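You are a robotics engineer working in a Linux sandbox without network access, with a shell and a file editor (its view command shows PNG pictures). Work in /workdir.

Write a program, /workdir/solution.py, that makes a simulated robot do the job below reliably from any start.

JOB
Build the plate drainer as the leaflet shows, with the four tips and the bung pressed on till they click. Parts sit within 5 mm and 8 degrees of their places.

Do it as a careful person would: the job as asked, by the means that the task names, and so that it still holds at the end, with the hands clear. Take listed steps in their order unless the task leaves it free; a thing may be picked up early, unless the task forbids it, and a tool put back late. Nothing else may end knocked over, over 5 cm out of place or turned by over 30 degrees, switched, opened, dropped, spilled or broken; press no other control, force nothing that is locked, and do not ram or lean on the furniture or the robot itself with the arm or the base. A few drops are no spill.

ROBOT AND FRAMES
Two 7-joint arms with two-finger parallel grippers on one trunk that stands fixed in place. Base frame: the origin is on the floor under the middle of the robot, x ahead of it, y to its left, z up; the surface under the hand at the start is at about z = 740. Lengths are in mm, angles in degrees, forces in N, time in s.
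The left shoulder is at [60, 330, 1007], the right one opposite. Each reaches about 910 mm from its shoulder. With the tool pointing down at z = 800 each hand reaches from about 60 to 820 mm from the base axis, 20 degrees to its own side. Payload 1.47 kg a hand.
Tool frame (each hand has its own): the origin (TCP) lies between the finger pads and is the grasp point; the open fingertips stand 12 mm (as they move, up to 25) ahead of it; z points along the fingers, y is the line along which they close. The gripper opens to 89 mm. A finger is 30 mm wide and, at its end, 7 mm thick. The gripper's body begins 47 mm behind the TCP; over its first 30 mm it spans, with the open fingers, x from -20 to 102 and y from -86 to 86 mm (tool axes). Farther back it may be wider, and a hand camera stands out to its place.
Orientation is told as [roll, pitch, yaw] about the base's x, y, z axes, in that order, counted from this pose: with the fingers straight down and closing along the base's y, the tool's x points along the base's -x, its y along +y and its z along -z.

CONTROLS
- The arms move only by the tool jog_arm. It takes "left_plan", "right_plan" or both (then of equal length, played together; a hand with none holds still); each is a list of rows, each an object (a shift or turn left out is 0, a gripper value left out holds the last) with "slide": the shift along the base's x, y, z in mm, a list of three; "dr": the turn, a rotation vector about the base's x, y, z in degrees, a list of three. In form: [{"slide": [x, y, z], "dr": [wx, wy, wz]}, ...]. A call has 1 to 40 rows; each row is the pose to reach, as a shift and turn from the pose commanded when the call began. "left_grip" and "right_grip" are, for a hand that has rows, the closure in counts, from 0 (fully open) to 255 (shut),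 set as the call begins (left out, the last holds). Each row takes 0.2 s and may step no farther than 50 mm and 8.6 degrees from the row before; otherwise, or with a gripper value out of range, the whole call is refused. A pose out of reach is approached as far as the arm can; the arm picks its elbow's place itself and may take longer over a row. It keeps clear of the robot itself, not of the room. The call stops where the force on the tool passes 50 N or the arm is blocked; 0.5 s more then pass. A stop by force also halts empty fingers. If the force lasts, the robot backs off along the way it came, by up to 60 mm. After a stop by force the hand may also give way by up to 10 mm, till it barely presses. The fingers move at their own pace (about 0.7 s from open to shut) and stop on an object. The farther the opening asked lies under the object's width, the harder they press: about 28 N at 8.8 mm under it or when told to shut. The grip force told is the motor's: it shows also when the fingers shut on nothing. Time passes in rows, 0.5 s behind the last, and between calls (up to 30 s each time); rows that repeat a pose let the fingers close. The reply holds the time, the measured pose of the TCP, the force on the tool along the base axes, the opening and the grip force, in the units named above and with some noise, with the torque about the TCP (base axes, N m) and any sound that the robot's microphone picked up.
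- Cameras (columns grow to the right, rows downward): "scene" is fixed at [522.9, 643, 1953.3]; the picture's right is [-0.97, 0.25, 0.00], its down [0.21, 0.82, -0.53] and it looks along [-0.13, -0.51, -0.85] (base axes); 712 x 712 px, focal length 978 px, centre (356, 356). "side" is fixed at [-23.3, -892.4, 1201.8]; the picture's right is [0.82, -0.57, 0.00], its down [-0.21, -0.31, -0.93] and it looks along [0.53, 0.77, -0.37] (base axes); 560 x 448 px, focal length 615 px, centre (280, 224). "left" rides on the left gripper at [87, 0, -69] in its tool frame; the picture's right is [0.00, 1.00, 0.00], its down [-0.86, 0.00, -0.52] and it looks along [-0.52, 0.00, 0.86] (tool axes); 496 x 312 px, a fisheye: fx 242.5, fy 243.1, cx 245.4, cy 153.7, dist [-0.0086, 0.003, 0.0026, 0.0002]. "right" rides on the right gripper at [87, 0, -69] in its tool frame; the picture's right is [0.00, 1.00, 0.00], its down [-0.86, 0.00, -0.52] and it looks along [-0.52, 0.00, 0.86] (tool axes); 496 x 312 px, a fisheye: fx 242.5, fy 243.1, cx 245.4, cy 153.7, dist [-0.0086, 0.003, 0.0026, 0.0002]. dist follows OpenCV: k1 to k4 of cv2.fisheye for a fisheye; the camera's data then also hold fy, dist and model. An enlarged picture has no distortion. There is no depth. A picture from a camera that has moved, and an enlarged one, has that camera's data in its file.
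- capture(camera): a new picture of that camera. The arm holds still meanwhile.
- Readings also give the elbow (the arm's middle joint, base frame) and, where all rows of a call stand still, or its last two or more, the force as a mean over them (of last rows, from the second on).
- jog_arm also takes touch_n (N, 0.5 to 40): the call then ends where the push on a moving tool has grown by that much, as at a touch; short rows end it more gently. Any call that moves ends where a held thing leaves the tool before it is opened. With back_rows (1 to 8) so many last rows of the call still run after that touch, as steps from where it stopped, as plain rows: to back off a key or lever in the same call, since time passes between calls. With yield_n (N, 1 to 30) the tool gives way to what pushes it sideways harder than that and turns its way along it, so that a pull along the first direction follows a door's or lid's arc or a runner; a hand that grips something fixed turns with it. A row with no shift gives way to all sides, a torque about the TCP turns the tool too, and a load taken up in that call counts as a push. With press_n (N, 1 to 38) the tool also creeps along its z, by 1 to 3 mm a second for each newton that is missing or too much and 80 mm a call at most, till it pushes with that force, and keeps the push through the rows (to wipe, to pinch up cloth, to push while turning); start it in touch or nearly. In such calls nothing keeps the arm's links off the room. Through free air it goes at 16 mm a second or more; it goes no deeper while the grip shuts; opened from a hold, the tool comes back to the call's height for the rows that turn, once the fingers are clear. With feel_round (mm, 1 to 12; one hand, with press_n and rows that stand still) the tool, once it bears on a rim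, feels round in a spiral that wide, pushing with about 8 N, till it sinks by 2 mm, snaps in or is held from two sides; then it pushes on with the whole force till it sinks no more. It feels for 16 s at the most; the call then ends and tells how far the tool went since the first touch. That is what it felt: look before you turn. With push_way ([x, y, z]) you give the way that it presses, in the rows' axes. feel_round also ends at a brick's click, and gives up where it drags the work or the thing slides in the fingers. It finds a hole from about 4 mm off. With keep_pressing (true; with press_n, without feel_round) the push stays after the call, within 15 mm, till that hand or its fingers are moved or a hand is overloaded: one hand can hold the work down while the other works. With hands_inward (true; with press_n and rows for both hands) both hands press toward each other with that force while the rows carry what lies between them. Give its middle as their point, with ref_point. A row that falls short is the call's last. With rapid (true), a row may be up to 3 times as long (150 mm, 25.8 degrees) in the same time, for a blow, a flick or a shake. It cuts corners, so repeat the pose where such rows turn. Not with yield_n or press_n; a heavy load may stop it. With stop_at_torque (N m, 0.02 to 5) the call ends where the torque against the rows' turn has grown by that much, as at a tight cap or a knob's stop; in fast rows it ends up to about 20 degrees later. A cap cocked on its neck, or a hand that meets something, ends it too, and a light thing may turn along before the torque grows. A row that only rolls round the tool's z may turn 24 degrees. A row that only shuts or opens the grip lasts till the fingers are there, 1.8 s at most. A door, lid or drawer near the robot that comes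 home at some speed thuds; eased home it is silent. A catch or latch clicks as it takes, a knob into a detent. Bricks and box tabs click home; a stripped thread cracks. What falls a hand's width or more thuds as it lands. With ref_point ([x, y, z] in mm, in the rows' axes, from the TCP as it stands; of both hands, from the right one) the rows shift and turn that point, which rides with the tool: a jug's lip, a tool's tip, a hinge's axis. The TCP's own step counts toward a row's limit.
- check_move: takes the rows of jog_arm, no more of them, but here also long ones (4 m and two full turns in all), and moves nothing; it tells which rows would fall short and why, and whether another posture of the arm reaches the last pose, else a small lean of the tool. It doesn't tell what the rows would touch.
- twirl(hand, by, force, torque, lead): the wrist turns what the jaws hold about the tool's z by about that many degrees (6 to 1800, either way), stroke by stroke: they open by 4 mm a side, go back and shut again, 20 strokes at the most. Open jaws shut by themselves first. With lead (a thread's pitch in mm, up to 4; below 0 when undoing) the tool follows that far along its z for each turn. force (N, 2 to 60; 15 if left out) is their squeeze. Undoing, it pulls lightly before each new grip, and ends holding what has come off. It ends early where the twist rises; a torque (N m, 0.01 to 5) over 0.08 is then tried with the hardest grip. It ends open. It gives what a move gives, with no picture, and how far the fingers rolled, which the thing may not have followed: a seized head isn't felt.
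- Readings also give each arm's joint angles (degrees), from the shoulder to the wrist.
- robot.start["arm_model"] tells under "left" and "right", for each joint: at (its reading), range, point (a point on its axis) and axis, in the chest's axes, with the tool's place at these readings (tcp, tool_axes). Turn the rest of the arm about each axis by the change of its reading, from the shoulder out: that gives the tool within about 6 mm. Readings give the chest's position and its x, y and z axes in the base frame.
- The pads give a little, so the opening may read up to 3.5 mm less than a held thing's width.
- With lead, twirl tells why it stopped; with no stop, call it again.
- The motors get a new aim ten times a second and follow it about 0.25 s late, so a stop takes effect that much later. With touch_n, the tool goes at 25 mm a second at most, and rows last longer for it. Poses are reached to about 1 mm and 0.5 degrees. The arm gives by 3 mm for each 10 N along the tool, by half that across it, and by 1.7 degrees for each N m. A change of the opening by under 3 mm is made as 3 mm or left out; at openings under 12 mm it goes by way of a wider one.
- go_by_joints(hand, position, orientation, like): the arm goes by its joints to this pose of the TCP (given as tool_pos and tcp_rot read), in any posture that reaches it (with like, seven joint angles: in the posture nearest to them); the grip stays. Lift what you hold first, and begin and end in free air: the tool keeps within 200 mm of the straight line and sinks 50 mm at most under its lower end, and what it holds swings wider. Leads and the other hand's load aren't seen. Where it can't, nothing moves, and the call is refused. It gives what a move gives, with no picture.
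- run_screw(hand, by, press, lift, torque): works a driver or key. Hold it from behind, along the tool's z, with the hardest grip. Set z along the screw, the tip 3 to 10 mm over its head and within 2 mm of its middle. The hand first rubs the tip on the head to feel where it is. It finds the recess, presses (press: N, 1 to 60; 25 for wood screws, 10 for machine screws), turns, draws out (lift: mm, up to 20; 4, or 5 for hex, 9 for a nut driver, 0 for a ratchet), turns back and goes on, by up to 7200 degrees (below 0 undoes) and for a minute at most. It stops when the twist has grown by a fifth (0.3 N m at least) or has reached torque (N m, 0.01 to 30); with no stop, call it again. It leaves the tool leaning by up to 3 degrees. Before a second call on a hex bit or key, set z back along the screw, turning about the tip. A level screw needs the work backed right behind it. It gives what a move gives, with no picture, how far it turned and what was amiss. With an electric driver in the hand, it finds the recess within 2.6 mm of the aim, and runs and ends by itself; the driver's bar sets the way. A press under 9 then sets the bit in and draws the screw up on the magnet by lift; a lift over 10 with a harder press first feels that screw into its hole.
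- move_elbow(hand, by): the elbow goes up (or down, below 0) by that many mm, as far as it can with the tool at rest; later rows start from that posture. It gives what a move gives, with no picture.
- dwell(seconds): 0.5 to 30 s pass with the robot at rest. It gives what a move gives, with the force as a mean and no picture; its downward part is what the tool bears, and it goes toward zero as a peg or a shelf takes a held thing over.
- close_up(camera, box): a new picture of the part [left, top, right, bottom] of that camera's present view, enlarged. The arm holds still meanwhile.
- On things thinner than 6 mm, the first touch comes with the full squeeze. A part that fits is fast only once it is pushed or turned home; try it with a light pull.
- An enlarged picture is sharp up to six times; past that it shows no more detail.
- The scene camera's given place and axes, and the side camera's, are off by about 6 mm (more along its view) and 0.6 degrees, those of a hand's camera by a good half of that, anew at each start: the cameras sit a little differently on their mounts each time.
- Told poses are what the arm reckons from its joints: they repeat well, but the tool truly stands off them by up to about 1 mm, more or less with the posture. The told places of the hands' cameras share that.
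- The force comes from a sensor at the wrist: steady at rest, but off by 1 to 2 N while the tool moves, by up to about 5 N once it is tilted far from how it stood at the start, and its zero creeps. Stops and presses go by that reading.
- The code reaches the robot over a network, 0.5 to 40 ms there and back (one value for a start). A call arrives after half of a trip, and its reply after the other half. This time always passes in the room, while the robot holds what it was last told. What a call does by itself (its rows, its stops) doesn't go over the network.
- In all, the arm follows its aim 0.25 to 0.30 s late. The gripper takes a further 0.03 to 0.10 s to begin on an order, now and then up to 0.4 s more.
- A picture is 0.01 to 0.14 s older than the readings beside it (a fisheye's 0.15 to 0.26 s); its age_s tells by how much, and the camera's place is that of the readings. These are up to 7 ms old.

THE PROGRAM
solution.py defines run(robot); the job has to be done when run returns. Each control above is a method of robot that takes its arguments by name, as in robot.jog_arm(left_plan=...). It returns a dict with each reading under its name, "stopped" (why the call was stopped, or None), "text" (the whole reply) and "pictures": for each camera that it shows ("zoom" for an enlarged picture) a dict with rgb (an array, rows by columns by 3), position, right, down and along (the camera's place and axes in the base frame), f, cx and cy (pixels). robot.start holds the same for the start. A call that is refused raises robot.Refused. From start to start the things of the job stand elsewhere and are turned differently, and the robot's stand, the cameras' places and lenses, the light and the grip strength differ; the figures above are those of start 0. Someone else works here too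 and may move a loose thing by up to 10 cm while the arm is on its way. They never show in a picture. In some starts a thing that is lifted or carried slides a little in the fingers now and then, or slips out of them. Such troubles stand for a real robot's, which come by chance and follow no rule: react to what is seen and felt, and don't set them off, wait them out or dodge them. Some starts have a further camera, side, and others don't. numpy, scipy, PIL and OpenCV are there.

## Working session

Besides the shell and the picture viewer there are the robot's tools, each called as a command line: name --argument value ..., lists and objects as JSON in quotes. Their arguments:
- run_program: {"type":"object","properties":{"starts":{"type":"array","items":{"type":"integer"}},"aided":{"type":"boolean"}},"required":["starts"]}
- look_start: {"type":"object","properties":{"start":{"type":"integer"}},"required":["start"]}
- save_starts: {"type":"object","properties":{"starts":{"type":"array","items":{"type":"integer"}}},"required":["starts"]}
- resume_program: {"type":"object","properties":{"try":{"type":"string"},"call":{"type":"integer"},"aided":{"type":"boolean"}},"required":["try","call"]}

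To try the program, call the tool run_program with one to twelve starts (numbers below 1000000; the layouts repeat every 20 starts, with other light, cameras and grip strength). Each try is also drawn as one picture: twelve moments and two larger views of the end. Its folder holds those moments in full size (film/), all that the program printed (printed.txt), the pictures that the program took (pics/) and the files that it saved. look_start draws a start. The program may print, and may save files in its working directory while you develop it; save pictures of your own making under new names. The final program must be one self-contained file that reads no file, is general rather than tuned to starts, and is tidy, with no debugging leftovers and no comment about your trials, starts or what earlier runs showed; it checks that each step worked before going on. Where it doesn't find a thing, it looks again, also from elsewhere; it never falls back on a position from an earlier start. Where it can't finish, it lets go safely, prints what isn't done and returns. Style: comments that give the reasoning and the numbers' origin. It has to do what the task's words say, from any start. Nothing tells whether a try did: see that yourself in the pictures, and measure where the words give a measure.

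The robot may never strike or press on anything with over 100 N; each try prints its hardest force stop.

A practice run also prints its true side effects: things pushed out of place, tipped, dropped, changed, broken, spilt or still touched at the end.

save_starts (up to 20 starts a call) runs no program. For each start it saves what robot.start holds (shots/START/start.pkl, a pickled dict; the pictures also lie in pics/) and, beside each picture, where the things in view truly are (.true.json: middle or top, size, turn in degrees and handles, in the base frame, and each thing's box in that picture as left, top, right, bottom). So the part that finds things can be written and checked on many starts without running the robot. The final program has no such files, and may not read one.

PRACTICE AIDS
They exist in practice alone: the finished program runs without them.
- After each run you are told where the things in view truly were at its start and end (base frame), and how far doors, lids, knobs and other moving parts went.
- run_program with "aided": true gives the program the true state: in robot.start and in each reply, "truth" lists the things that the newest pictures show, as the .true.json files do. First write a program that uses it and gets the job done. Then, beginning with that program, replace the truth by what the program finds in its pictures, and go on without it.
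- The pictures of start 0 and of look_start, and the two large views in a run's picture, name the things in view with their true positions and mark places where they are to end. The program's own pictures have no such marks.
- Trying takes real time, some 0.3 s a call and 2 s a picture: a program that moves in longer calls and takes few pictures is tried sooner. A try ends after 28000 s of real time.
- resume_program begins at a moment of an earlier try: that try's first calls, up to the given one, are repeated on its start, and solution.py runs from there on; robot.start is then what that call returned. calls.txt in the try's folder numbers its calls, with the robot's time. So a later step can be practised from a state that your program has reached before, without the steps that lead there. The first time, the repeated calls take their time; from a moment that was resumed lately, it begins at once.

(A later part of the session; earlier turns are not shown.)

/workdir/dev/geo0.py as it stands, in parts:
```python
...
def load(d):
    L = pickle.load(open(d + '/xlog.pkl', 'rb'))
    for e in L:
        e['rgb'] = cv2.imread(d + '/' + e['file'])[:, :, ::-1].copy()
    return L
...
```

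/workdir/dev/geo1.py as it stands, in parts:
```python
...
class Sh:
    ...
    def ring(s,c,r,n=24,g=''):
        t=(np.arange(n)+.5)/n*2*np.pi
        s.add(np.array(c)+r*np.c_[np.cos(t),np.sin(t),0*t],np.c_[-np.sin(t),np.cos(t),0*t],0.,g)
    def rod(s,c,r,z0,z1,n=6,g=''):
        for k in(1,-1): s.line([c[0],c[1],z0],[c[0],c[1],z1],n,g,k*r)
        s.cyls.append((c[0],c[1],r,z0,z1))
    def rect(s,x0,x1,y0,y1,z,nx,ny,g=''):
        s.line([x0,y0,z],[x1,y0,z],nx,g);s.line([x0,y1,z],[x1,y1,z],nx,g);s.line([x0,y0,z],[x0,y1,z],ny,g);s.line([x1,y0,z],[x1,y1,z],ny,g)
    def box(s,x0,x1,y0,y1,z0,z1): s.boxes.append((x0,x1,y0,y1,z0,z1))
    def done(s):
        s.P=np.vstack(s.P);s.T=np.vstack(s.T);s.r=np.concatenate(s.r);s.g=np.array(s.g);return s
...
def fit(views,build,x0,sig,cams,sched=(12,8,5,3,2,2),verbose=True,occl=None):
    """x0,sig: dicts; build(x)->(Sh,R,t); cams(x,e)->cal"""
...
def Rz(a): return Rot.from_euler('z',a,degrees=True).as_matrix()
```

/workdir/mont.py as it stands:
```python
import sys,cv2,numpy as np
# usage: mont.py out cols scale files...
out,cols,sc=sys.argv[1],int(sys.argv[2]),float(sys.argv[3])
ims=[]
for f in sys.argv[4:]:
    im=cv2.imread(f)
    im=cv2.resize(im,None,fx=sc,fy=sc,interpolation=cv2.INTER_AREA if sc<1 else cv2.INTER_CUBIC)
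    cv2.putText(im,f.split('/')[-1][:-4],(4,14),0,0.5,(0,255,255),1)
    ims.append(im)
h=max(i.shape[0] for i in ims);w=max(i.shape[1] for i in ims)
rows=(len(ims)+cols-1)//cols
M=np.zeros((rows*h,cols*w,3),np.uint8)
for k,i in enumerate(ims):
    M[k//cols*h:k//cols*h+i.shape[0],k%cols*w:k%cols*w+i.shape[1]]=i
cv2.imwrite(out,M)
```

run_program --starts '[1,6,8,11]' --aided true

```text
start 1: the program ran to its end; ended at 119 s after 104 calls; force stops 0; side effects: none; picture: runs/005_start1/film.png
truly, at the start (base frame, mm): drip base middle [437.0, 37.0, 754.0], turned -91.0 degrees; hoop rail middle [285.0, 153.0, 751.0], turned -91.0 degrees; hoop rail middle [273.0, -89.0, 751.0], turned -92.0 degrees; plate hoop middle [358.0, 275.0, 798.0], turned 3.0 degrees; plate hoop middle [392.0, 277.0, 798.0], turned 3.0 degrees; plate hoop middle [426.0, 278.0, 798.0], turned 3.0 degrees; plate hoop middle [460.0, 280.0, 798.0], turned 3.0 degrees; plate hoop middle [494.0, 282.0, 798.0], turned 3.0 degrees; plate hoop middle [528.0, 283.0, 798.0], turned 3.0 degrees; glass prong middle [362.0, -176.0, 801.0], turned -92.0 degrees; glass prong middle [406.0, -177.0, 801.0], turned -92.0 degrees; glass prong middle [450.0, -179.0, 801.0], turned -92.0 degrees; glass prong middle [494.0, -181.0, 801.0], turned -92.0 degrees; cutlery holder middle [620.0, -354.0, 784.0], turned 6.0 degrees; cutlery divider middle [492.0, -268.0, 795.0], turned -104.0 degrees; cutlery divider middle [527.0, -277.0, 795.0], turned -104.0 degrees
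truly, at the end (base frame, mm): drip base middle [437.0, 37.0, 754.0], turned -91.0 degrees; hoop rail middle [285.0, 153.0, 751.0], turned -91.0 degrees; hoop rail middle [273.0, -89.0, 751.0], turned -92.0 degrees; plate hoop middle [358.0, 275.0, 798.0], turned 3.0 degrees; plate hoop middle [392.0, 277.0, 798.0], turned 3.0 degrees; plate hoop middle [426.0, 278.0, 798.0], turned 3.0 degrees; plate hoop middle [460.0, 280.0, 798.0], turned 3.0 degrees; plate hoop middle [494.0, 282.0, 798.0], turned 3.0 degrees; plate hoop middle [528.0, 283.0, 798.0], turned 3.0 degrees; glass prong middle [362.0, -176.0, 801.0], turned -92.0 degrees; glass prong middle [406.0, -177.0, 801.0], turned -92.0 degrees; glass prong middle [450.0, -179.0, 801.0], turned -92.0 degrees; glass prong middle [494.0, -181.0, 801.0], turned -92.0 degrees; cutlery holder middle [620.0, -354.0, 784.0], turned 6.0 degrees; cutlery divider middle [492.0, -268.0, 795.0], turned -104.0 degrees; cutlery divider middle [527.0, -277.0, 795.0], turned -104.0 degrees
 lies on the row's line, as far along as the tool got"] (2.2s)
dwell | t 105.4 [418.1, 77.3, 771.7] [0.0, -0.1, 0.1] F [-0.2, -0.3, -0.1] T [0.05, -0.03, 0.0] op 36.8 0.1 J [142, -50, -105, 130, -64, 55, -101]   (2.2s)
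rel [ 0.  0. 12.] | t 106.1 [417.7, 77.4, 783.3] [0.0, -0.2, 0.0] F [-0.1, 0.0, -0.3] T [0.0, -0.02, 0.0] op 36.8 0.1 J [141, -49, -103, 130, -62, 56, -102]   (0.9s)
grip 90 | t 107.3 [417.7, 77.5, 783.2] [0.0, -0.1, 0.0] F [-0.1, -0.1, -0.3] T [0.02, -0.02, 0.0] op 57.9 0.2 J [141, -49, -103, 130, -62, 56, -102]   (1.1s)
rel [  0.   0. -40.] | t 109.7 [418.3, 77.4, 768.4] [0.0, -0.1, 0.0] F [0.0, -0.2, 0.1] T [0.06, 0.0, 0.0] op 57.9 0.0 J [142, -50, -106, 130, -64, 55, -101] stopped in row 10 (left hand): the force on the tool changed by as much as was asked; the commanded pose now lies on the row's line, as far along as the tool got ["stopped in row 10 (left hand): the force on the tool changed by as much as was asked; the commanded pose now lies on the row's line, as far along as the tool got"] (1.8s)
dwell | t 110.7 [418.3, 77.4, 768.4] [0.0, -0.1, 0.0] F [0.0, -0.3, 0.0] T [0.06, 0.0, 0.0] op 57.9 0.1 J [142, -50, -106, 130, -64, 55, -101]   (1.8s)
rel [ 0.  0. 12.] | t 111.4 [417.8, 77.8, 780.0] [0.0, -0.2, 0.0] F [0.1, -0.4, -0.6] T [0.06, 0.02, 0.0] op 57.9 0.0 J [141, -49, -104, 130, -63, 56, -102]   (0.7s)
grip 0 | t 112.8 [417.8, 77.8, 780.0] [0.0, -0.2, 0.0] F [0.1, -0.5, -0.6] T [0.08, 0.01, -0.01] op 88.8 0.0 J [141, -49, -104, 130, -63, 56, -102]   (1.0s)
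rel [  0.   0. -40.] | t 115.8 [418.2, 77.1, 759.3] [0.0, -0.1, 0.1] F [-0.2, -0.3, 0.0] T [0.05, -0.02, 0.0] op 88.8 0.7 J [144, -51, -107, 130, -66, 54, -100] stopped in row 12 (left hand): the force on the tool changed by as much as was asked; the commanded pose now lies on the row's line, as far along as the tool got ["stopped in row 12 (left hand): the force on the tool changed by as much as was asked; the commanded pose now lies on the row's line, as far along as the tool got"] (2.5s)
dwell | t 116.8 [418.2, 77.1, 759.3] [0.0, -0.2, 0.1] F [-0.1, -0.4, -0.1] T [0.06, -0.03, 0.0] op 88.8 0.1 J [144, -51, -107, 130, -66, 54, -100]   (2.5s)
rel [ 0.  0. 12.] | t 117.5 [417.6, 77.5, 771.1] [0.0, -0.2, 0.0] F [-0.3, -0.3, -0.6] T [0.03, -0.04, 0.0] op 88.8 0.1 J [142, -50, -105, 130, -64, 55, -101]   (0.9s)
rel [  0.   0. 180.] | t 118.9 [417.5, 77.0, 951.2] [-0.1, -0.3, 0.0] F [0.5, -0.3, -0.4] T [0.05, 0.07, 0.0] op 88.8 0.1 J [127, -44, -76, 122, -44, 76, -110]   (0.9s)

start 6: the program ran to its end; ended at 119 s after 104 calls; force stops 0; side effects: none; picture: runs/005_start6/film.png
truly, at the start (base frame, mm): drip base middle [467.0, -6.0, 754.0], turned -92.0 degrees; hoop rail middle [323.0, 86.0, 751.0], turned -88.0 degrees; hoop rail middle [314.0, -157.0, 751.0], turned -84.0 degrees; plate hoop middle [408.0, 230.0, 798.0], turned 0.0 degrees; plate hoop middle [442.0, 230.0, 798.0], turned 0.0 degrees; plate hoop middle [476.0, 230.0, 798.0], turned 0.0 degrees; plate hoop middle [510.0, 230.0, 798.0], turned 0.0 degrees; plate hoop middle [544.0, 230.0, 798.0], turned 0.0 degrees; plate hoop middle [578.0, 230.0, 798.0], turned 0.0 degrees; glass prong middle [518.0, -207.0, 801.0], turned -93.0 degrees; glass prong middle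 [562.0, -209.0, 801.0], turned -93.0 degrees; glass prong middle [606.0, -212.0, 801.0], turned -93.0 degrees; glass prong middle [650.0, -214.0, 801.0], turned -93.0 degrees; cutlery holder middle [618.0, -345.0, 784.0], turned 86.0 degrees; cutlery divider middle [456.0, -336.0, 795.0], turned -56.0 degrees; cutlery divider middle [486.0, -316.0, 795.0], turned -56.0 degrees
truly, at the end (base frame, mm): drip base middle [496.0, -15.0, 754.0], turned -92.0 degrees; hoop rail middle [323.0, 86.0, 751.0], turned -88.0 degrees; hoop rail middle [314.0, -157.0, 751.0], turned -84.0 degrees; plate hoop middle [408.0, 230.0, 798.0], turned 0.0 degrees; plate hoop middle [442.0, 230.0, 798.0], turned 0.0 degrees; plate hoop middle [476.0, 230.0, 798.0], turned 0.0 degrees; plate hoop middle [510.0, 230.0, 798.0], turned 0.0 degrees; plate hoop middle [544.0, 230.0, 798.0], turned 0.0 degrees; plate hoop middle [578.0, 230.0, 798.0], turned 0.0 degrees; glass prong middle [518.0, -207.0, 801.0], turned -93.0 degrees; glass prong middle [562.0, -209.0, 801.0], turned -93.0 degrees; glass prong middle [606.0, -212.0, 801.0], turned -93.0 degrees; glass prong middle [650.0, -214.0, 801.0], turned -93.0 degrees; cutlery holder middle [618.0, -345.0, 784.0], turned 86.0 degrees; cutlery divider middle [456.0, -336.0, 795.0], turned -56.0 degrees; cutlery divider middle [486.0, -316.0, 795.0], turned -56.0 degrees
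force on the tool changed by as much as was asked; the commanded pose now lies on the row's line, as far along as the tool got"] (1.6s)
dwell | t 105.7 [448.4, 34.2, 771.0] [-0.1, 0.1, 0.0] F [0.0, -0.1, 0.0] T [0.04, 0.02, 0.01] op 36.7 0.4 J [44, 22, -6, 124, 4, 34, -146]   (1.6s)
rel [ 0.  0. 12.] | t 106.5 [447.9, 34.3, 782.3] [-0.1, 0.1, 0.0] F [0.1, -0.1, -0.3] T [0.03, 0.01, 0.0] op 36.7 0.0 J [44, 20, -6, 124, 4, 35, -146]   (0.8s)
grip 90 | t 107.6 [447.9, 34.3, 783.4] [-0.1, 0.1, 0.0] F [0.0, -0.2, -0.2] T [0.03, 0.0, 0.0] op 58.0 0.0 J [44, 20, -6, 124, 4, 36, -146]   (1.2s)
rel [  0.   0. -40.] | t 110.0 [448.0, 34.0, 768.2] [0.0, 0.1, 0.0] F [-0.1, -0.1, 0.2] T [0.06, -0.02, 0.01] op 58.0 0.0 J [43, 22, -6, 124, 4, 34, -146] stopped in row 9 (left hand): the force on the tool changed by as much as was asked; the commanded pose now lies on the row's line, as far along as the tool got ["stopped in row 9 (left hand): the force on the tool changed by as much as was asked; the commanded pose now lies on the row's line, as far along as the tool got"] (1.9s)
dwell | t 111.0 [448.1, 33.9, 768.2] [-0.1, 0.1, 0.0] F [-0.1, -0.1, 0.1] T [0.06, 0.0, 0.01] op 58.0 0.1 J [43, 22, -6, 124, 4, 34, -146]   (1.9s)
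rel [ 0.  0. 12.] | t 111.8 [448.0, 34.0, 780.6] [-0.1, 0.1, 0.0] F [0.0, -0.1, -0.4] T [0.04, 0.01, 0.0] op 58.0 0.0 J [43, 20, -6, 124, 4, 35, -145]   (0.6s)
grip 0 | t 112.9 [448.0, 34.1, 780.6] [-0.1, 0.1, 0.0] F [0.0, -0.2, -0.4] T [0.05, 0.0, 0.0] op 88.9 0.0 J [43, 20, -6, 124, 4, 35, -145]   (0.7s)
rel [  0.   0. -40.] | t 116.0 [448.4, 34.1, 759.1] [0.0, 0.1, 0.0] F [-0.1, -0.1, 0.2] T [0.08, -0.02, 0.01] op 88.9 0.0 J [42, 24, -5, 124, 4, 32, -146] stopped in row 13 (left hand): the force on the tool changed by as much as was asked; the commanded pose now lies on the row's line, as far along as the tool got ["stopped in row 13 (left hand): the force on the tool changed by as much as was asked; the commanded pose now lies on the row's line, as far along as the tool got"] (2.4s)
dwell | t 117.0 [448.4, 34.1, 759.1] [-0.1, 0.1, 0.0] F [-0.2, 0.0, -0.2] T [0.04, -0.03, 0.01] op 88.9 0.1 J [42, 24, -5, 124, 4, 32, -146]   (2.4s)
rel [ 0.  0. 12.] | t 117.7 [447.7, 34.6, 770.6] [-0.1, 0.1, 0.0] F [0.0, -0.1, -0.2] T [0.04, 0.01, 0.0] op 88.9 0.2 J [42, 22, -5, 125, 4, 34, -145]   (0.7s)
rel [  0.   0. 180.] | t 119.2 [447.9, 34.1, 951.7] [-0.2, 0.0, 0.0] F [-0.1, -0.1, 0.0] T [0.03, -0.01, 0.0] op 88.9 0.0 J [41, 4, -4, 115, 0, 61, -143]   (1.1s)

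start 8: the program ran to its end; ended at 123 s after 104 calls; force stops 0; side effects: none; picture: runs/005_start8/film.png
truly, at the start (base frame, mm): drip base middle [440.0, 105.0, 754.0], turned -92.0 degrees; hoop rail middle [241.0, 185.0, 751.0], turned -89.0 degrees; hoop rail middle [264.0, -53.0, 751.0], turned 98.0 degrees; plate hoop middle [332.0, 362.0, 798.0], turned -5.0 degrees; plate hoop middle [366.0, 359.0, 798.0], turned -5.0 degrees; plate hoop middle [400.0, 356.0, 798.0], turned -5.0 degrees; plate hoop middle [434.0, 353.0, 798.0], turned -5.0 degrees; plate hoop middle [467.0, 351.0, 798.0], turned -5.0 degrees; plate hoop middle [501.0, 348.0, 798.0], turned -5.0 degrees; glass prong middle [341.0, -100.0, 801.0], turned -95.0 degrees; glass prong middle [385.0, -104.0, 801.0], turned -95.0 degrees; glass prong middle [429.0, -107.0, 801.0], turned -95.0 degrees; glass prong middle [473.0, -111.0, 801.0], turned -95.0 degrees; cutlery holder middle [517.0, -188.0, 784.0], turned 85.0 degrees; cutlery divider middle [367.0, -209.0, 795.0], turned -77.0 degrees; cutlery divider middle [402.0, -200.0, 795.0], turned -77.0 degrees
truly, at the end (base frame, mm): drip base middle [440.0, 105.0, 754.0], turned -92.0 degrees; hoop rail middle [241.0, 185.0, 751.0], turned -89.0 degrees; hoop rail middle [264.0, -53.0, 751.0], turned 98.0 degrees; plate hoop middle [332.0, 362.0, 798.0], turned -5.0 degrees; plate hoop middle [366.0, 359.0, 798.0], turned -5.0 degrees; plate hoop middle [400.0, 356.0, 798.0], turned -5.0 degrees; plate hoop middle [434.0, 353.0, 798.0], turned -5.0 degrees; plate hoop middle [467.0, 351.0, 798.0], turned -5.0 degrees; plate hoop middle [501.0, 348.0, 798.0], turned -5.0 degrees; glass prong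 middle [341.0, -100.0, 801.0], turned -95.0 degrees; glass prong middle [385.0, -104.0, 801.0], turned -95.0 degrees; glass prong middle [429.0, -107.0, 801.0], turned -95.0 degrees; glass prong middle [473.0, -111.0, 801.0], turned -95.0 degrees; cutlery holder middle [517.0, -188.0, 784.0], turned 85.0 degrees; cutlery divider middle [367.0, -209.0, 795.0], turned -77.0 degrees; cutlery divider middle [402.0, -200.0, 795.0], turned -77.0 degrees
line, as far along as the tool got"] (1.7s)
dwell | t 109.3 [421.0, 145.8, 772.2] [-0.1, -0.1, -0.2] F [0.0, 0.2, 0.5] T [-0.03, 0.0, 0.01] op 36.6 0.0 J [134, -32, -110, 139, -50, 40, -117]   (1.7s)
rel [ 0.  0. 12.] | t 110.1 [421.6, 145.9, 784.1] [-0.1, -0.1, -0.1] F [0.0, 0.2, 0.1] T [-0.02, 0.0, 0.01] op 36.6 0.1 J [131, -31, -106, 139, -48, 42, -119]   (0.6s)
grip 90 | t 111.3 [421.5, 145.7, 784.2] [-0.1, -0.1, -0.1] F [0.1, 0.1, 0.0] T [-0.01, 0.02, 0.01] op 58.1 0.0 J [131, -31, -106, 139, -48, 42, -119]   (1.1s)
rel [  0.   0. -40.] | t 113.8 [421.4, 146.3, 769.0] [-0.1, -0.1, -0.1] F [0.1, 0.2, 0.6] T [0.01, -0.02, 0.0] op 58.1 0.9 J [134, -33, -111, 139, -51, 40, -117] stopped in row 10 (left hand): the force on the tool changed by as much as was asked; the commanded pose now lies on the row's line, as far along as the tool got ["stopped in row 10 (left hand): the force on the tool changed by as much as was asked; the commanded pose now lies on the row's line, as far along as the tool got"] (2.1s)
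dwell | t 114.8 [421.3, 146.3, 769.0] [-0.1, -0.1, -0.1] F [0.0, 0.1, 0.5] T [0.01, -0.03, 0.0] op 58.1 0.2 J [134, -33, -111, 139, -51, 40, -117]   (2.1s)
rel [ 0.  0. 12.] | t 115.6 [421.7, 146.0, 781.5] [-0.1, -0.1, -0.1] F [0.2, 0.0, 0.0] T [-0.01, 0.01, 0.0] op 58.1 0.0 J [132, -32, -107, 139, -49, 42, -118]   (0.8s)
grip 0 | t 116.8 [421.8, 146.0, 781.6] [-0.1, -0.1, -0.1] F [0.0, 0.0, 0.0] T [0.0, 0.01, 0.0] op 88.8 0.0 J [132, -32, -107, 139, -49, 42, -118]   (1.0s)
rel [  0.   0. -40.] | t 119.9 [421.8, 146.3, 759.8] [-0.1, -0.1, -0.1] F [0.0, 0.4, 0.7] T [0.03, -0.01, -0.01] op 88.8 0.0 J [136, -34, -113, 139, -53, 40, -115] stopped in row 13 (left hand): the force on the tool changed by as much as was asked; the commanded pose now lies on the row's line, as far along as the tool got ["stopped in row 13 (left hand): the force on the tool changed by as much as was asked; the commanded pose now lies on the row's line, as far along as the tool got"] (2.5s)
dwell | t 120.9 [421.8, 145.3, 760.1] [-0.1, -0.1, -0.1] F [-0.1, 0.0, 0.3] T [-0.01, 0.0, 0.01] op 88.8 0.1 J [136, -34, -113, 139, -53, 40, -115]   (2.5s)
rel [ 0.  0. 12.] | t 121.7 [421.2, 145.3, 771.6] [-0.1, -0.2, -0.1] F [-0.2, 0.2, 0.0] T [-0.03, -0.02, 0.01] op 88.8 0.1 J [134, -33, -110, 139, -51, 41, -117]   (0.7s)
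rel [  0.   0. 180.] | t 123.1 [421.5, 145.3, 951.8] [-0.3, -0.2, -0.3] F [-0.1, 0.2, 0.2] T [-0.03, 0.0, 0.0] op 88.8 0.0 J [103, -34, -67, 130, -33, 68, -126]   (0.9s)

start 11: the program ran to its end; ended at 119 s after 104 calls; force stops 0; side effects: none; picture: runs/005_start11/film.png
truly, at the start (base frame, mm): drip base middle [469.0, -84.0, 754.0], turned 85.0 degrees; hoop rail middle [308.0, 24.0, 751.0], turned 88.0 degrees; hoop rail middle [318.0, -232.0, 751.0], turned -88.0 degrees; plate hoop middle [438.0, 174.0, 798.0], turned -3.0 degrees; plate hoop middle [472.0, 172.0, 798.0], turned -3.0 degrees; plate hoop middle [506.0, 170.0, 798.0], turned -3.0 degrees; plate hoop middle [540.0, 168.0, 798.0], turned -3.0 degrees; plate hoop middle [574.0, 166.0, 798.0], turned -3.0 degrees; plate hoop middle [608.0, 165.0, 798.0], turned -3.0 degrees; glass prong middle [456.0, -300.0, 801.0], turned -89.0 degrees; glass prong middle [500.0, -299.0, 801.0], turned -89.0 degrees; glass prong middle [544.0, -298.0, 801.0], turned -89.0 degrees; glass prong middle [588.0, -297.0, 801.0], turned -89.0 degrees; cutlery holder middle [558.0, -421.0, 784.0], turned -168.0 degrees; cutlery divider middle [380.0, -405.0, 795.0], turned -94.0 degrees; cutlery divider middle [416.0, -407.0, 795.0], turned -94.0 degrees
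truly, at the end (base frame, mm): drip base middle [469.0, -84.0, 754.0], turned 85.0 degrees; hoop rail middle [308.0, 24.0, 751.0], turned 88.0 degrees; hoop rail middle [318.0, -232.0, 751.0], turned -88.0 degrees; plate hoop middle [438.0, 174.0, 798.0], turned -3.0 degrees; plate hoop middle [472.0, 172.0, 798.0], turned -3.0 degrees; plate hoop middle [506.0, 170.0, 798.0], turned -3.0 degrees; plate hoop middle [540.0, 168.0, 798.0], turned -3.0 degrees; plate hoop middle [574.0, 166.0, 798.0], turned -3.0 degrees; plate hoop middle [608.0, 165.0, 798.0], turned -3.0 degrees; glass prong middle [456.0, -300.0, 801.0], turned -89.0 degrees; glass prong middle [500.0, -299.0, 801.0], turned -89.0 degrees; glass prong middle [544.0, -298.0, 801.0], turned -89.0 degrees; glass prong middle [588.0, -297.0, 801.0], turned -89.0 degrees; cutlery holder middle [558.0, -421.0, 784.0], turned -168.0 degrees; cutlery divider middle [380.0, -405.0, 795.0], turned -94.0 degrees; cutlery divider middle [416.0, -407.0, 795.0], turned -94.0 degrees
l changed by as much as was asked; the commanded pose now lies on the row's line, as far along as the tool got"] (1.4s)
dwell | t 105.4 [485.7, -126.3, 771.4] [-0.2, -0.1, 0.1] F [0.5, 0.2, 0.3] T [0.0, 0.1, 0.0] op 36.8 0.3 J [53, 43, -8, 88, 7, 49, -137]   (1.4s)
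rel [ 0.  0. 12.] | t 106.1 [485.4, -125.7, 782.7] [-0.2, -0.1, 0.1] F [0.4, 0.1, -0.4] T [-0.02, 0.08, 0.0] op 36.8 0.1 J [53, 42, -8, 88, 7, 50, -137]   (0.7s)
grip 90 | t 107.3 [485.8, -126.2, 783.2] [-0.2, -0.1, 0.1] F [0.5, 0.3, 0.0] T [-0.05, 0.09, 0.0] op 58.0 0.0 J [53, 42, -8, 88, 7, 50, -137]   (0.9s)
rel [  0.   0. -40.] | t 109.8 [485.6, -126.4, 768.4] [-0.1, -0.1, 0.1] F [0.2, 0.7, 0.7] T [-0.05, 0.07, 0.0] op 58.0 0.6 J [53, 44, -7, 88, 7, 49, -137] stopped in row 10 (left hand): the force on the tool changed by as much as was asked; the commanded pose now lies on the row's line, as far along as the tool got ["stopped in row 10 (left hand): the force on the tool changed by as much as was asked; the commanded pose now lies on the row's line, as far along as the tool got"] (1.5s)
dwell | t 110.8 [485.6, -126.5, 768.5] [-0.2, -0.1, 0.1] F [0.4, 0.6, 0.2] T [-0.05, 0.06, 0.0] op 58.0 0.0 J [53, 44, -7, 88, 7, 49, -137]   (1.5s)
rel [ 0.  0. 12.] | t 111.7 [486.2, -125.9, 780.0] [-0.2, -0.1, 0.1] F [0.6, 0.2, -0.4] T [-0.03, 0.1, -0.01] op 58.0 0.0 J [53, 42, -7, 88, 6, 50, -137]   (0.7s)
grip 0 | t 113.1 [486.2, -125.9, 780.0] [-0.2, -0.1, 0.1] F [0.6, 0.1, -0.2] T [-0.02, 0.11, 0.0] op 88.8 0.0 J [53, 42, -7, 88, 6, 50, -137]   (1.1s)
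rel [  0.   0. -40.] | t 116.1 [486.0, -126.1, 759.2] [-0.1, -0.1, 0.1] F [0.3, 0.2, 0.4] T [-0.01, 0.07, 0.0] op 88.8 0.0 J [52, 45, -7, 88, 6, 48, -137] stopped in row 13 (left hand): the force on the tool changed by as much as was asked; the commanded pose now lies on the row's line, as far along as the tool got ["stopped in row 13 (left hand): the force on the tool changed by as much as was asked; the commanded pose now lies on the row's line, as far along as the tool got"] (2.2s)
dwell | t 117.1 [486.0, -126.0, 759.2] [-0.2, -0.1, 0.1] F [0.3, 0.6, 0.0] T [-0.07, 0.08, -0.01] op 88.8 0.0 J [52, 45, -7, 88, 6, 48, -137]   (2.2s)
rel [ 0.  0. 12.] | t 117.9 [485.9, -125.7, 770.7] [-0.2, -0.1, 0.1] F [0.4, 0.3, 0.0] T [-0.05, 0.06, -0.01] op 88.8 0.1 J [52, 43, -6, 88, 6, 49, -137]   (0.7s)
rel [  0.   0. 180.] | t 119.3 [485.6, -126.3, 951.7] [-0.3, -0.2, 0.1] F [0.4, 0.1, 0.2] T [0.0, 0.08, -0.01] op 88.8 0.0 J [52, 31, -7, 77, 4, 72, -135]   (1.4s)
```

```bash
cd /workdir; ls runs; cut -c1-215 runs/005*/printed.txt | sed -n 1,75p
```

```text
002_start4
003_start4
004_start4
005_start1
005_start11
005_start6
005_start8
fly [ 350.  480. 1020.] 60 | t 2.6 [349.7, 479.5, 1020.0] [0.3, 0.1, 60.1] F [0.1, -0.3, -0.3] T [0.04, 0.01, -0.01] op 88.8 0.0 J [53, -63, -50, 132, -44, 97, -103]   (2.0s)
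fly [437.  37. 900.] 0 | t 4.5 [436.6, 37.4, 899.7] [0.0, -0.1, 0.1] F [-0.1, -0.1, 0.2] T [0.02, -0.01, 0.0] op 88.8 0.0 J [46, 14, -2, 110, 0, 55, -136]   (1.4s)
fly [437.  37. 900.] -90 | t 7.9 [437.6, 35.9, 900.4] [0.0, 0.1, -90.3] F [0.0, -0.1, 0.0] T [0.03, 0.0, -0.01] op 88.8 0.0 J [56, 15, -12, 110, 4, 55, -48]   (2.1s)
fly [437.  37. 900.] -180 | t 11.3 [436.8, 38.1, 899.8] [-0.3, 0.1, -179.8] F [0.2, -0.1, 0.0] T [0.02, 0.01, 0.0] op 88.8 0.0 J [63, 15, -20, 110, 6, 55, 40]   (1.9s)
fly [ 437.   37. 1000.] -60 | t 15.3 [436.8, 36.4, 1000.4] [0.4, -0.1, -60.2] F [0.1, -0.1, 0.1] T [0.02, 0.02, -0.01] op 88.8 0.2 J [53, 9, -10, 100, 2, 70, -77]   (2.7s)
fly [387.  37. 830.] 0 | t 17.9 [386.8, 36.9, 829.7] [0.1, 0.0, 0.3] F [0.0, 0.0, 0.1] T [0.01, -0.01, 0.0] op 88.8 0.1 J [53, 15, -4, 122, 2, 42, -133]   (1.5s)
grip 150 | t 19.4 [386.9, 36.9, 829.9] [0.1, 0.0, 0.3] F [0.1, 0.1, 0.3] T [-0.01, 0.0, -0.01] op 36.8 0.1 J [53, 15, -4, 122, 2, 42, -133]   (0.9s)
grip 255 | t 20.8 [386.9, 36.9, 829.9] [0.1, 0.0, 0.3] F [0.1, 0.0, 0.3] T [0.01, 0.0, 0.0] op 0.0 22.3 J [53, 15, -4, 122, 2, 42, -133]   (0.8s)
fly [418.  77. 790.] 0 | t 22.2 [418.2, 77.2, 789.9] [0.0, 0.1, -0.2] F [0.0, -0.1, 0.3] T [0.03, -0.01, -0.01] op 0.0 21.8 J [52, 28, -3, 111, 2, 42, -133]   (1.0s)
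go [417.7  77.3 790. ] | t 22.9 [418.1, 77.0, 789.7] [0.0, 0.1, -0.2] F [0.1, 0.0, 0.4] T [0.02, 0.01, -0.01] op 0.0 22.1 J [52, 28, -3, 111, 2, 42, -133]   (0.4s)
go [417.7  77.3 790. ] | t 24.1 [416.8, 77.7, 790.8] [0.0, 0.1, 0.3] F [0.0, 0.1, 0.2] T [0.0, -0.01, 0.01] op 0.0 22.4 J [52, 27, -3, 111, 2, 42, -133]   (0.7s)
go [417.7  77.3 790. ] | t 24.8 [418.6, 77.5, 789.8] [-0.2, -0.3, 0.0] F [0.1, -0.1, 0.3] T [0.01, 0.0, -0.01] op 0.0 21.9 J [52, 28, -4, 111, 2, 41, -132]   (0.5s)
go [417.7  77.3 790. ] | t 25.9 [417.2, 77.4, 789.6] [-0.2, -0.2, 0.0] F [-0.1, 0.0, 0.2] T [0.0, -0.01, 0.0] op 0.0 22.2 J [52, 28, -3, 111, 2, 41, -132]   (0.6s)
go [417.7  77.3 790. ] | t 26.7 [417.3, 77.3, 789.6] [0.3, 0.0, 0.0] F [0.0, -0.2, 0.1] T [0.04, 0.0, 0.0] op 0.0 21.8 J [52, 27, -3, 112, 2, 41, -133]   (0.8s)
rel [0.2 0.  0. ] | t 27.4 [417.3, 77.3, 789.7] [0.3, 0.0, 0.0] F [0.2, -0.1, 0.1] T [0.03, 0.03, 0.0] op 0.0 22.3 J [52, 27, -3, 112, 2, 41, -133]   (0.4s)
rel [0.2 0.  0. ] | t 28.2 [418.3, 77.3, 789.8] [0.3, 0.0, 0.0] F [0.2, -0.1, 0.4] T [0.02, 0.04, 0.01] op 0.0 21.7 J [52, 28, -3, 111, 2, 41, -133]   (0.5s)
rel [0.2 0.  0. ] | t 28.9 [418.2, 77.3, 789.7] [0.3, 0.0, 0.0] F [0.0, 0.0, 0.4] T [0.0, 0.01, 0.0] op 0.0 21.7 J [52, 28, -3, 111, 2, 41, -133]   (0.5s)
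rel [-0.2  0.   0. ] | t 29.6 [418.2, 77.4, 789.8] [0.3, 0.0, 0.0] F [0.2, -0.1, 0.4] T [0.02, 0.02, 0.0] op 0.0 22.2 J [52, 28, -3, 111, 2, 41, -133]   (0.4s)
rel [-0.2  0.   0. ] | t 30.4 [418.3, 77.3, 789.8] [0.3, 0.0, 0.0] F [0.1, -0.2, 0.3] T [0.03, 0.01, 0.0] op 0.0 21.4 J [52, 28, -3, 111, 2, 41, -133]   (0.6s)
rel [-0.2  0.   0. ] | t 31.1 [417.2, 77.3, 789.7] [0.3, 0.0, 0.0] F [-0.1, 0.4, 0.3] T [-0.06, -0.01, 0.0] op 0.0 21.7 J [52, 27, -3, 112, 2, 41, -133]   (0.4s)
rel [0.  0.5 0. ] | t 31.9 [417.2, 77.3, 789.7] [0.3, 0.0, 0.0] F [-0.2, 0.1, 0.2] T [-0.01, -0.02, -0.01] op 0.0 21.7 J [52, 27, -3, 112, 2, 41, -133]   (0.7s)
rel [0.  0.5 0. ] | t 32.6 [417.7, 78.5, 789.7] [0.3, 0.0, 0.0] F [0.1, 0.1, 0.2] T [-0.01, 0.02, 0.0] op 0.0 22.1 J [52, 28, -3, 111, 2, 41, -133]   (0.5s)
rel [ 0.  -0.5  0. ] | t 33.4 [417.3, 77.4, 789.7] [0.3, 0.0, 0.0] F [0.0, 0.0, 0.0] T [0.0, -0.01, -0.01] op 0.0 21.5 J [52, 27, -3, 112, 2, 41, -133]   (0.5s)
rel [ 0.  -0.5  0. ] | t 34.1 [417.3, 77.4, 789.8] [0.3, 0.0, 0.0] F [-0.1, 0.2, 0.1] T [-0.03, -0.02, -0.01] op 0.0 21.9 J [52, 27, -3, 112, 2, 41, -133]   (0.6s)
rel [ 0.  0. -3.] | t 34.8 [417.5, 77.3, 787.1] [0.3, 0.0, 0.0] F [0.0, 0.1, 0.0] T [-0.01, 0.0, 0.0] op 0.0 22.3 J [52, 28, -3, 112, 2, 41, -133]   (0.6s)
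rel [ 0.  0. -3.] | t 35.6 [417.3, 77.2, 784.0] [0.2, 0.0, 0.0] F [0.1, 0.2, 0.1] T [-0.02, 0.01, 0.0] op 0.0 21.9 J [52, 28, -3, 112, 2, 40, -133]   (0.4s)
rel [0. 0. 6.] | t 36.3 [417.3, 77.2, 789.8] [0.3, 0.0, 0.0] F [-0.2, 0.1, 0.0] T [-0.01, -0.02, -0.02] op 0.0 21.7 J [52, 27, -3, 112, 2, 41, -133]   (0.5s)
rel [0. 0. 0.] | t 37.1 [417.3, 77.3, 789.8] [0.3, 0.0, 0.0] F [-0.2, 0.0, 0.1] T [0.0, -0.04, -0.01] op 0.0 21.9 J [52, 27, -3, 112, 2, 41, -133]   (0.8s)
rel [0. 0. 0.] | t 37.8 [417.2, 77.3, 789.8] [0.3, 0.0, 0.0] F [0.0, 0.1, 0.0] T [-0.01, -0.01, -0.01] op 0.0 21.9 J [52, 27, -3, 112, 2, 41, -133]   (0.5s)
grip 255 | t 38.8 [417.3, 77.3, 789.8] [0.3, 0.0, 0.0] F [0.1, 0.1, 0.2] T [0.0, 0.0, -0.01] op 0.0 22.1 J [52, 27, -3, 112, 2, 41, -133]   (0.6s)
rel [  0.   0. -40.] | t 41.5 [417.1, 78.0, 772.2] [0.3, 0.0, 0.0] F [0.2, 0.2, 0.4] T [-0.01, 0.02, 0.0] op 0.0 21.6 J [53, 30, -4, 112, 4, 39, -134] stopped in row 11 (right hand): the force on the tool changed by
dwell | t 42.5 [417.4, 76.8, 772.2] [0.3, 0.0, 0.0] F [0.3, 0.0, 0.5] T [0.01, 0.04, 0.0] op 0.0 21.7 J [53, 29, -4, 112, 4, 39, -134]   (2.1s)
rel [ 0.  0. 12.] | t 43.2 [417.4, 76.6, 783.6] [0.3, 0.0, 0.0] F [0.3, 0.1, -0.1] T [-0.01, 0.03, -0.01] op 0.0 22.1 J [52, 28, -4, 112, 3, 40, -134]   (0.6s)
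grip 210 | t 44.4 [417.5, 76.8, 783.7] [0.3, 0.0, 0.0] F [0.4, -0.1, 0.1] T [0.02, 0.05, 0.0] op 16.0 0.0 J [52, 28, -4, 112, 3, 40, -134]   (0.7s)
rel [  0.   0. -40.] | t 46.4 [417.7, 77.1, 773.2] [0.3, 0.0, 0.0] F [-0.1, 0.0, 0.4] T [0.0, -0.01, 0.0] op 16.0 0.1 J [52, 29, -4, 112, 3, 39, -134] stopped in row 8 (right hand): the force on the tool changed by 
dwell | t 47.4 [417.7, 77.1, 773.2] [0.3, 0.0, 0.0] F [0.0, 0.1, 0.1] T [0.0, 0.0, 0.0] op 16.0 0.1 J [52, 29, -4, 112, 3, 39, -134]   (1.3s)
rel [ 0.  0. 12.] | t 48.1 [417.4, 76.9, 785.1] [0.3, 0.0, 0.0] F [0.4, 0.1, -0.1] T [-0.02, 0.05, 0.0] op 16.0 0.1 J [52, 28, -4, 112, 3, 40, -133]   (0.9s)
grip 150 | t 49.3 [417.4, 76.9, 785.1] [0.3, 0.0, 0.0] F [0.1, 0.0, 0.3] T [0.0, 0.01, 0.0] op 36.8 0.0 J [52, 28, -4, 112, 3, 40, -133]   (0.7s)
rel [  0.   0. -40.] | t 51.5 [418.1, 77.3, 772.2] [0.2, 0.0, 0.0] F [0.2, -0.4, 0.7] T [0.03, 0.04, -0.01] op 36.8 0.4 J [52, 30, -3, 112, 3, 39, -133] stopped in row 9 (right hand): the force on the tool changed b
dwell | t 52.5 [418.1, 77.4, 772.2] [0.3, 0.0, 0.0] F [0.4, 0.0, 0.5] T [-0.01, 0.06, 0.0] op 36.8 0.3 J [52, 30, -3, 112, 3, 39, -133]   (1.5s)
rel [ 0.  0. 12.] | t 53.3 [417.8, 77.0, 784.0] [0.3, 0.0, 0.0] F [0.2, -0.1, -0.1] T [0.02, 0.02, -0.01] op 36.8 0.0 J [52, 28, -3, 112, 3, 40, -133]   (0.9s)
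grip 90 | t 54.4 [417.8, 77.0, 784.0] [0.3, 0.0, 0.0] F [0.2, 0.0, 0.0] T [0.01, 0.02, 0.0] op 57.9 0.1 J [52, 28, -3, 112, 3, 40, -133]   (0.7s)
rel [  0.   0. -40.] | t 57.0 [417.7, 77.3, 769.3] [0.2, 0.0, 0.0] F [-0.3, -0.4, 0.8] T [-0.01, -0.03, -0.01] op 57.9 0.7 J [52, 30, -3, 112, 3, 38, -133] stopped in row 10 (right hand): the force on the tool chang
dwell | t 58.0 [417.8, 77.4, 769.3] [0.3, 0.0, 0.0] F [-0.1, -0.2, 0.4] T [0.01, -0.01, 0.0] op 57.9 0.6 J [51, 30, -3, 112, 3, 38, -133]   (1.6s)
rel [ 0.  0. 12.] | t 58.7 [417.8, 77.0, 781.0] [0.3, 0.0, 0.0] F [0.1, 0.1, -0.1] T [-0.01, 0.02, -0.01] op 57.9 0.0 J [51, 28, -3, 112, 2, 40, -133]   (0.8s)
grip 0 | t 60.0 [417.8, 77.0, 781.0] [0.3, 0.0, 0.0] F [0.3, -0.1, -0.2] T [0.01, 0.04, -0.01] op 88.8 0.0 J [51, 28, -3, 112, 2, 40, -133]   (0.7s)
rel [  0.   0. -40.] | t 63.1 [417.9, 77.4, 760.2] [0.2, 0.0, 0.0] F [0.2, 0.1, 0.8] T [-0.06, 0.01, 0.0] op 88.8 0.1 J [51, 31, -2, 112, 2, 37, -133] stopped in row 13 (right hand): the force on the tool changed by
dwell | t 64.1 [417.8, 77.4, 760.3] [0.3, 0.0, 0.0] F [0.1, -0.1, 0.3] T [0.0, -0.01, 0.0] op 88.8 0.0 J [51, 31, -2, 112, 2, 37, -133]   (1.8s)
rel [ 0.  0. 12.] | t 64.8 [417.2, 76.3, 771.7] [0.2, 0.2, 0.0] F [-0.5, -0.1, -0.2] T [0.02, -0.05, 0.02] op 88.8 0.1 J [51, 29, -2, 112, 2, 39, -133]   (0.6s)
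rel [  0.   0. 180.] | t 66.3 [417.5, 77.0, 952.2] [0.3, 0.2, 0.0] F [-0.1, 0.2, 0.3] T [-0.03, -0.01, 0.01] op 88.8 0.0 J [49, 14, 0, 102, 0, 64, -132]   (1.1s)
fly [ 350. -480. 1020.] -60 | t 69.9 [350.0, -480.4, 1020.2] [-0.2, 0.1, -59.9] F [-0.3, 0.1, 0.2] T [-0.02, -0.04, 0.0] op 88.8 0.0 J [15, -37, -33, 135, -20, 78, -128]   (2.2s)
fly [437.  37. 900.] 0 | t 73.0 [436.6, 36.6, 899.9] [0.0, 0.0, 0.0] F [0.3, -0.3, -0.3] T [0.05, 0.06, 0.0] op 88.8 0.1 J [143, -33, -96, 119, -37, 63, -115]   (2.0s)
fly [437.  37. 900.] 90 | t 76.4 [437.3, 37.5, 900.2] [0.2, 0.1, 90.0] F [0.1, -0.1, -0.2] T [0.02, 0.02, 0.0] op 88.8 0.0 J [152, -16, -110, 121, -18, 55, -39]   (2.5s)
fly [437.  37. 900.] 180 | t 79.8 [437.3, 36.4, 900.1] [0.0, 0.0, 179.8] F [0.2, -0.1, 0.2] T [0.01, 0.04, 0.0] op 88.8 0.1 J [156, -13, -116, 121, -15, 54, 49]   (2.4s)
fly [ 437.   37. 1000.] 60 | t 83.8 [437.1, 37.9, 999.7] [-0.3, 0.1, 60.1] F [-0.1, 0.1, -0.7] T [0.0, -0.01, -0.01] op 88.8 0.1 J [135, -29, -84, 110, -30, 76, -59]   (2.4s)
fly [387.  37. 830.] 0 | t 86.4 [386.0, 36.6, 829.8] [-0.1, -0.2, 0.0] F [0.2, -0.1, -0.3] T [0.02, 0.03, 0.01] op 88.8 0.1 J [143, -46, -95, 130, -56, 60, -99]   (1.6s)
grip 150 | t 87.8 [386.2, 36.6, 830.0] [-0.1, -0.2, 0.0] F [0.1, -0.1, -0.3] T [0.02, 0.01, 0.0] op 36.8 0.0 J [143, -46, -95, 130, -56, 60, -99]   (0.9s)
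grip 255 | t 89.3 [386.2, 36.6, 830.0] [-0.1, -0.2, 0.0] F [0.1, 0.0, -0.2] T [0.01, 0.02, 0.01] op 0.0 22.5 J [143, -46, -95, 130, -56, 60, -99]   (0.9s)
fly [418.  77. 790.] 0 | t 90.7 [418.4, 77.3, 790.7] [0.0, -0.1, 0.1] F [-0.4, -0.3, -0.4] T [0.04, -0.05, 0.0] op 0.0 21.6 J [140, -48, -102, 130, -61, 57, -103]   (0.8s)
grip 255 | t 91.6 [418.4, 77.2, 790.8] [0.0, -0.1, 0.1] F [-0.4, -0.4, -0.4] T [0.05, -0.05, 0.0] op 0.0 21.3 J [140, -48, -102, 130, -61, 57, -103]   (0.6s)
rel [  0.   0. -40.] | t 94.4 [418.1, 77.0, 771.2] [0.0, 0.0, 0.1] F [0.0, -0.2, 0.3] T [0.05, 0.0, -0.01] op 0.0 22.0 J [142, -50, -105, 130, -64, 55, -101] stopped in row 11 (left hand): the force on the tool chan
dwell | t 95.4 [418.0, 77.0, 771.3] [0.0, -0.1, 0.1] F [0.1, -0.4, 0.1] T [0.06, 0.01, -0.01] op 0.0 21.8 J [142, -50, -105, 130, -64, 55, -101]   (2.2s)
rel [ 0.  0. 12.] | t 96.2 [418.1, 77.1, 783.1] [0.0, -0.1, 0.1] F [0.0, -0.1, -0.3] T [0.02, -0.01, 0.0] op 0.0 21.9 J [141, -49, -103, 130, -62, 56, -102]   (0.7s)
grip 210 | t 97.3 [418.2, 77.1, 783.1] [0.0, -0.1, 0.1] F [0.2, -0.2, -0.2] T [0.04, 0.02, 0.0] op 16.0 0.0 J [141, -49, -103, 130, -62, 56, -102]   (0.8s)
rel [  0.   0. -40.] | t 99.3 [418.4, 77.2, 772.3] [0.0, -0.1, 0.1] F [0.3, -0.1, 0.0] T [0.03, 0.05, 0.0] op 16.0 0.1 J [142, -50, -105, 130, -64, 55, -101] stopped in row 7 (left hand): the force on the tool chang
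dwell | t 100.3 [418.3, 77.2, 772.4] [0.0, -0.1, 0.1] F [0.1, 0.0, -0.2] T [0.01, 0.01, 0.01] op 16.0 0.1 J [142, -50, -105, 130, -64, 55, -101]   (1.2s)
rel [ 0.  0. 12.] | t 101.0 [417.8, 77.3, 784.0] [0.0, -0.1, 0.1] F [0.1, -0.2, -0.5] T [0.04, 0.03, 0.0] op 16.0 0.0 J [141, -49, -103, 130, -62, 56, -102]   (1.2s)
grip 150 | t 102.2 [417.8, 77.4, 783.9] [0.0, -0.1, 0.1] F [0.1, -0.3, -0.3] T [0.05, 0.02, 0.0] op 36.8 0.0 J [141, -49, -103, 130, -62, 56, -102]   (1.0s)
rel [  0.   0. -40.] | t 104.4 [418.2, 77.3, 771.6] [0.0, -0.1, 0.1] F [-0.2, -0.1, 0.2] T [0.05, -0.02, 0.0] op 36.8 0.0 J [142, -50, -105, 130, -64, 55, -101] stopped in row 9 (left hand): the force on the tool ch
dwell | t 105.4 [418.1, 77.3, 771.7] [0.0, -0.1, 0.1] F [-0.2, -0.3, -0.1] T [0.05, -0.03, 0.0] op 36.8 0.1 J [142, -50, -105, 130, -64, 55, -101]   (2.2s)
rel [ 0.  0. 12.] | t 106.1 [417.7, 77.4, 783.3] [0.0, -0.2, 0.0] F [-0.1, 0.0, -0.3] T [0.0, -0.02, 0.0] op 36.8 0.1 J [141, -49, -103, 130, -62, 56, -102]   (0.9s)
grip 90 | t 107.3 [417.7, 77.5, 783.2] [0.0, -0.1, 0.0] F [-0.1, -0.1, -0.3] T [0.02, -0.02, 0.0] op 57.9 0.2 J [141, -49, -103, 130, -62, 56, -102]   (1.1s)
rel [  0.   0. -40.] | t 109.7 [418.3, 77.4, 768.4] [0.0, -0.1, 0.0] F [0.0, -0.2, 0.1] T [0.06, 0.0, 0.0] op 57.9 0.0 J [142, -50, -106, 130, -64, 55, -101] stopped in row 10 (left hand): the force on the tool chan
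dwell | t 110.7 [418.3, 77.4, 768.4] [0.0, -0.1, 0.0] F [0.0, -0.3, 0.0] T [0.06, 0.0, 0.0] op 57.9 0.1 J [142, -50, -106, 130, -64, 55, -101]   (1.8s)
rel [ 0.  0. 12.] | t 111.4 [417.8, 77.8, 780.0] [0.0, -0.2, 0.0] F [0.1, -0.4, -0.6] T [0.06, 0.02, 0.0] op 57.9 0.0 J [141, -49, -104, 130, -63, 56, -102]   (0.7s)
```

```bash
cd /workdir; D=runs/005_start1; python3 mont.py tmp/a.png 4 0.95 $D/x*_rfinger*.png $D/x*_rhalf.png $D/x*_rshut.png runs/005_start8/x*_lfinger*.png runs/005_start8/x*_lhalf.png runs/005_start8/x*_lshut.png
cat > dev/basem.py <<'EOF'
from geo1 import *
def base_build(x):
    s=Sh();a,b,h,w=x['a'],x['b'],x['h'],x['w']
    s.rect(-a,a,-b,b,h,60,40,'rim');s.rect(-a+w,a-w,-b+w,b-w,h,60,40,'rimin');s.rect(-a,a,-b,b,0,60,40,'foot')
    s.box(-a,a,-b,b,0,x['fl']);s.box(-a,-a+w,-b,b,0,h);s.box(a-w,a,-b,b,0,h);s.box(-a,a,-b,-b+w,0,h);s.box(-a,a,b-w,b,0,h)
    for k in range(4):
        c=(x['s%d'%k],x['sv']);s.ring([*c,x['sh']],x['sr'],24,'shole');s.rod(c,x['sR'],x['fl'],x['sh2']-.01,5,'srod');s.ring([*c,x['sh2']],x['sR'],24,'stop');s.ring([*c,x['fl']],x['sR'],24,'sfoot')
        s.cyls[-1]=(c[0],c[1],x['sR'],x['fl'],min(x['sh'],x['sh2'])-.01)
    c=(x['du'],x['dv']);s.ring([*c,x['dh']],x['dr'],24,'dhole');s.rod(c,x['dR'],x['fl'],min(x['dh'],x['dh2']),4,'drod');s.ring([*c,x['dh2']],x['dR'],24,'dtop');s.ring([*c,x['fl']],x['dR'],24,'dfoot')
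    for u in('pu0','pu1'):
        for v in('pv0','pv1'):
            c=(x[u],x[v]);s.rod(c,x['pr'],x['fl'],x['ph']-.8,6,'peg');s.ring([*c,x['ph']],x['pt'],16,'pegtop')
    u0,u1,v0,v1,kh,kw=[x[k] for k in('ku0','ku1','kv0','kv1','kh','kw')]
    s.rect(u0,u1,v0,v1,kh,16,24,'pin');s.rect(u0-kw,u1+kw,v0-kw,v1+kw,kh,16,24,'pout')
    s.box(u0-kw,u0,v0-kw,v1+kw,0,kh);s.box(u1,u1+kw,v0-kw,v1+kw,0,kh);s.box(u0,u1,v0-kw,v0,0,kh);s.box(u0,u1,v1,v1+kw,0,kh)
    return s.done(),Rz(x['yaw']),np.array([x['x'],x['y'],x['z']])
G=dict(a=160,b=106,h=16.3,w=4.5,fl=6,s0=-132.5,s1=-68.5,s2=-4.5,s3=59.5,sv=68,sh=28,sh2=28,sr=5.6,sR=9.5,du=124.2,dv=68,dh=17,dh2=17,dr=7.4,dR=13,pu0=-136,pu1=60,pv0=-82,pv1=2,pr=4,ph=23,pt=3.2,ku0=87.1,ku1=146,kv0=-85.7,kv1=13.1,kh=18.7,kw=2.1)
EOF
cat > tmp/t4.py <<'EOF'
import sys; sys.path.insert(0,'dev')
from basem import *
out={}
for st in(1,8,11):
  L=load('runs/005_start%d'%st);b=pickle.load(open('runs/005_start%d/base.pkl'%st,'rb'))
  for h in 'rl':
    V=[e for e in L if e['tag'].startswith(h+'base')]
    x0=dict(G,x=b['centre'][0],y=b['centre'][1],z=740,yaw=b['yaw'])
    sig=dict(x=2,y=2,yaw=1,z=.01)
    for k in range(6): x0['c%d'%k]=0;sig['c%d'%k]=4 if k<3 else .5
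    def cams(x,e): return np.array([x['c%d'%k]+x.get('_%s_%d'%(e['tag'][-1],k),0) for k in range(6)])
    x,M=fit(V,base_build,x0,sig,cams,(22,18,14,10,8,6),False)
    for v in range(4):
        for k in range(6): x['_%d_%d'%(v,k)]=0;sig['_%d_%d'%(v,k)]=.25 if k<3 else .03
    sig.update({k:1 for k in G if k not in 'ab'})
    x,M=fit(V,base_build,x,sig,cams,(5,4,3,2,2),False)
    out[st,h]=x
    print(st,h,np.round([x['x']-b['centre'][0],x['y']-b['centre'][1],x['yaw']-b['yaw']],2),np.round([x['c%d'%k] for k in range(6)],2))
print({k:(round(np.mean([x[k] for x in out.values()]),2).item(),round(np.std([x[k] for x in out.values()]),2).item()) for k in G})
pickle.dump(out,open('tmp/cal5.pkl','wb'))
EOF
python3 tmp/t4.py
```

```text
1 r [-0.38  1.61  0.56] [-2.73 -0.32 -6.5  -0.09 -0.01  0.05]
1 l [0.32 1.99 0.32] [-3.38 -3.08  3.85  0.33  0.07 -0.43]
8 r [ 0.8  -1.03 -0.33] [ 0.86  1.53 -2.24 -0.13  0.33 -0.16]
8 l [ 1.33 -1.04  0.01] [-1.21  3.04  2.43 -0.09  0.22 -0.14]
11 r [1.25 2.54 0.12] [-1.56  1.92 -3.84  0.13  0.14  0.29]
11 l [ 1.19  1.9  -0.2 ] [ 0.15  0.78 -3.5  -0.08 -0.31 -0.23]
{'a': (160.0, 0.0), 'b': (106.0, 0.0), 'h': (16.8, 0.08), 'w': (4.54, 0.06), 'fl': (5.63, 0.64), 's0': (-132.26, 0.24), 's1': (-68.28, 0.22), 's2': (-4.21, 0.23), 's3': (59.88, 0.21), 'sv': (68.01, 0.08), 'sh': (27.74, 0.33), 'sh2': (27.53, 0.35), 'sr': (5.6, 0.24), 'sR': (9.65, 0.22), 'du': (124.3, 0.22), 'dv': (68.17, 0.07), 'dh': (17.08, 0.19), 'dh2': (17.29, 0.4), 'dr': (7.38, 0.04), 'dR': (12.68, 0.27), 'pu0': (-136.3, 0.12), 'pu1': (59.93, 0.12), 'pv0': (-82.09, 0.06), 'pv1': (2.02, 0.05), 'pr': (3.65, 0.13), 'ph': (22.87, 0.08), 'pt': (3.68, 0.05), 'ku0': (87.2, 0.31), 'ku1': (145.27, 0.28), 'kv0': (-85.04, 0.13), 'kv1': (12.94, 0.11), 'kh': (19.02, 0.24), 'kw': (2.97, 0.17)}
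```

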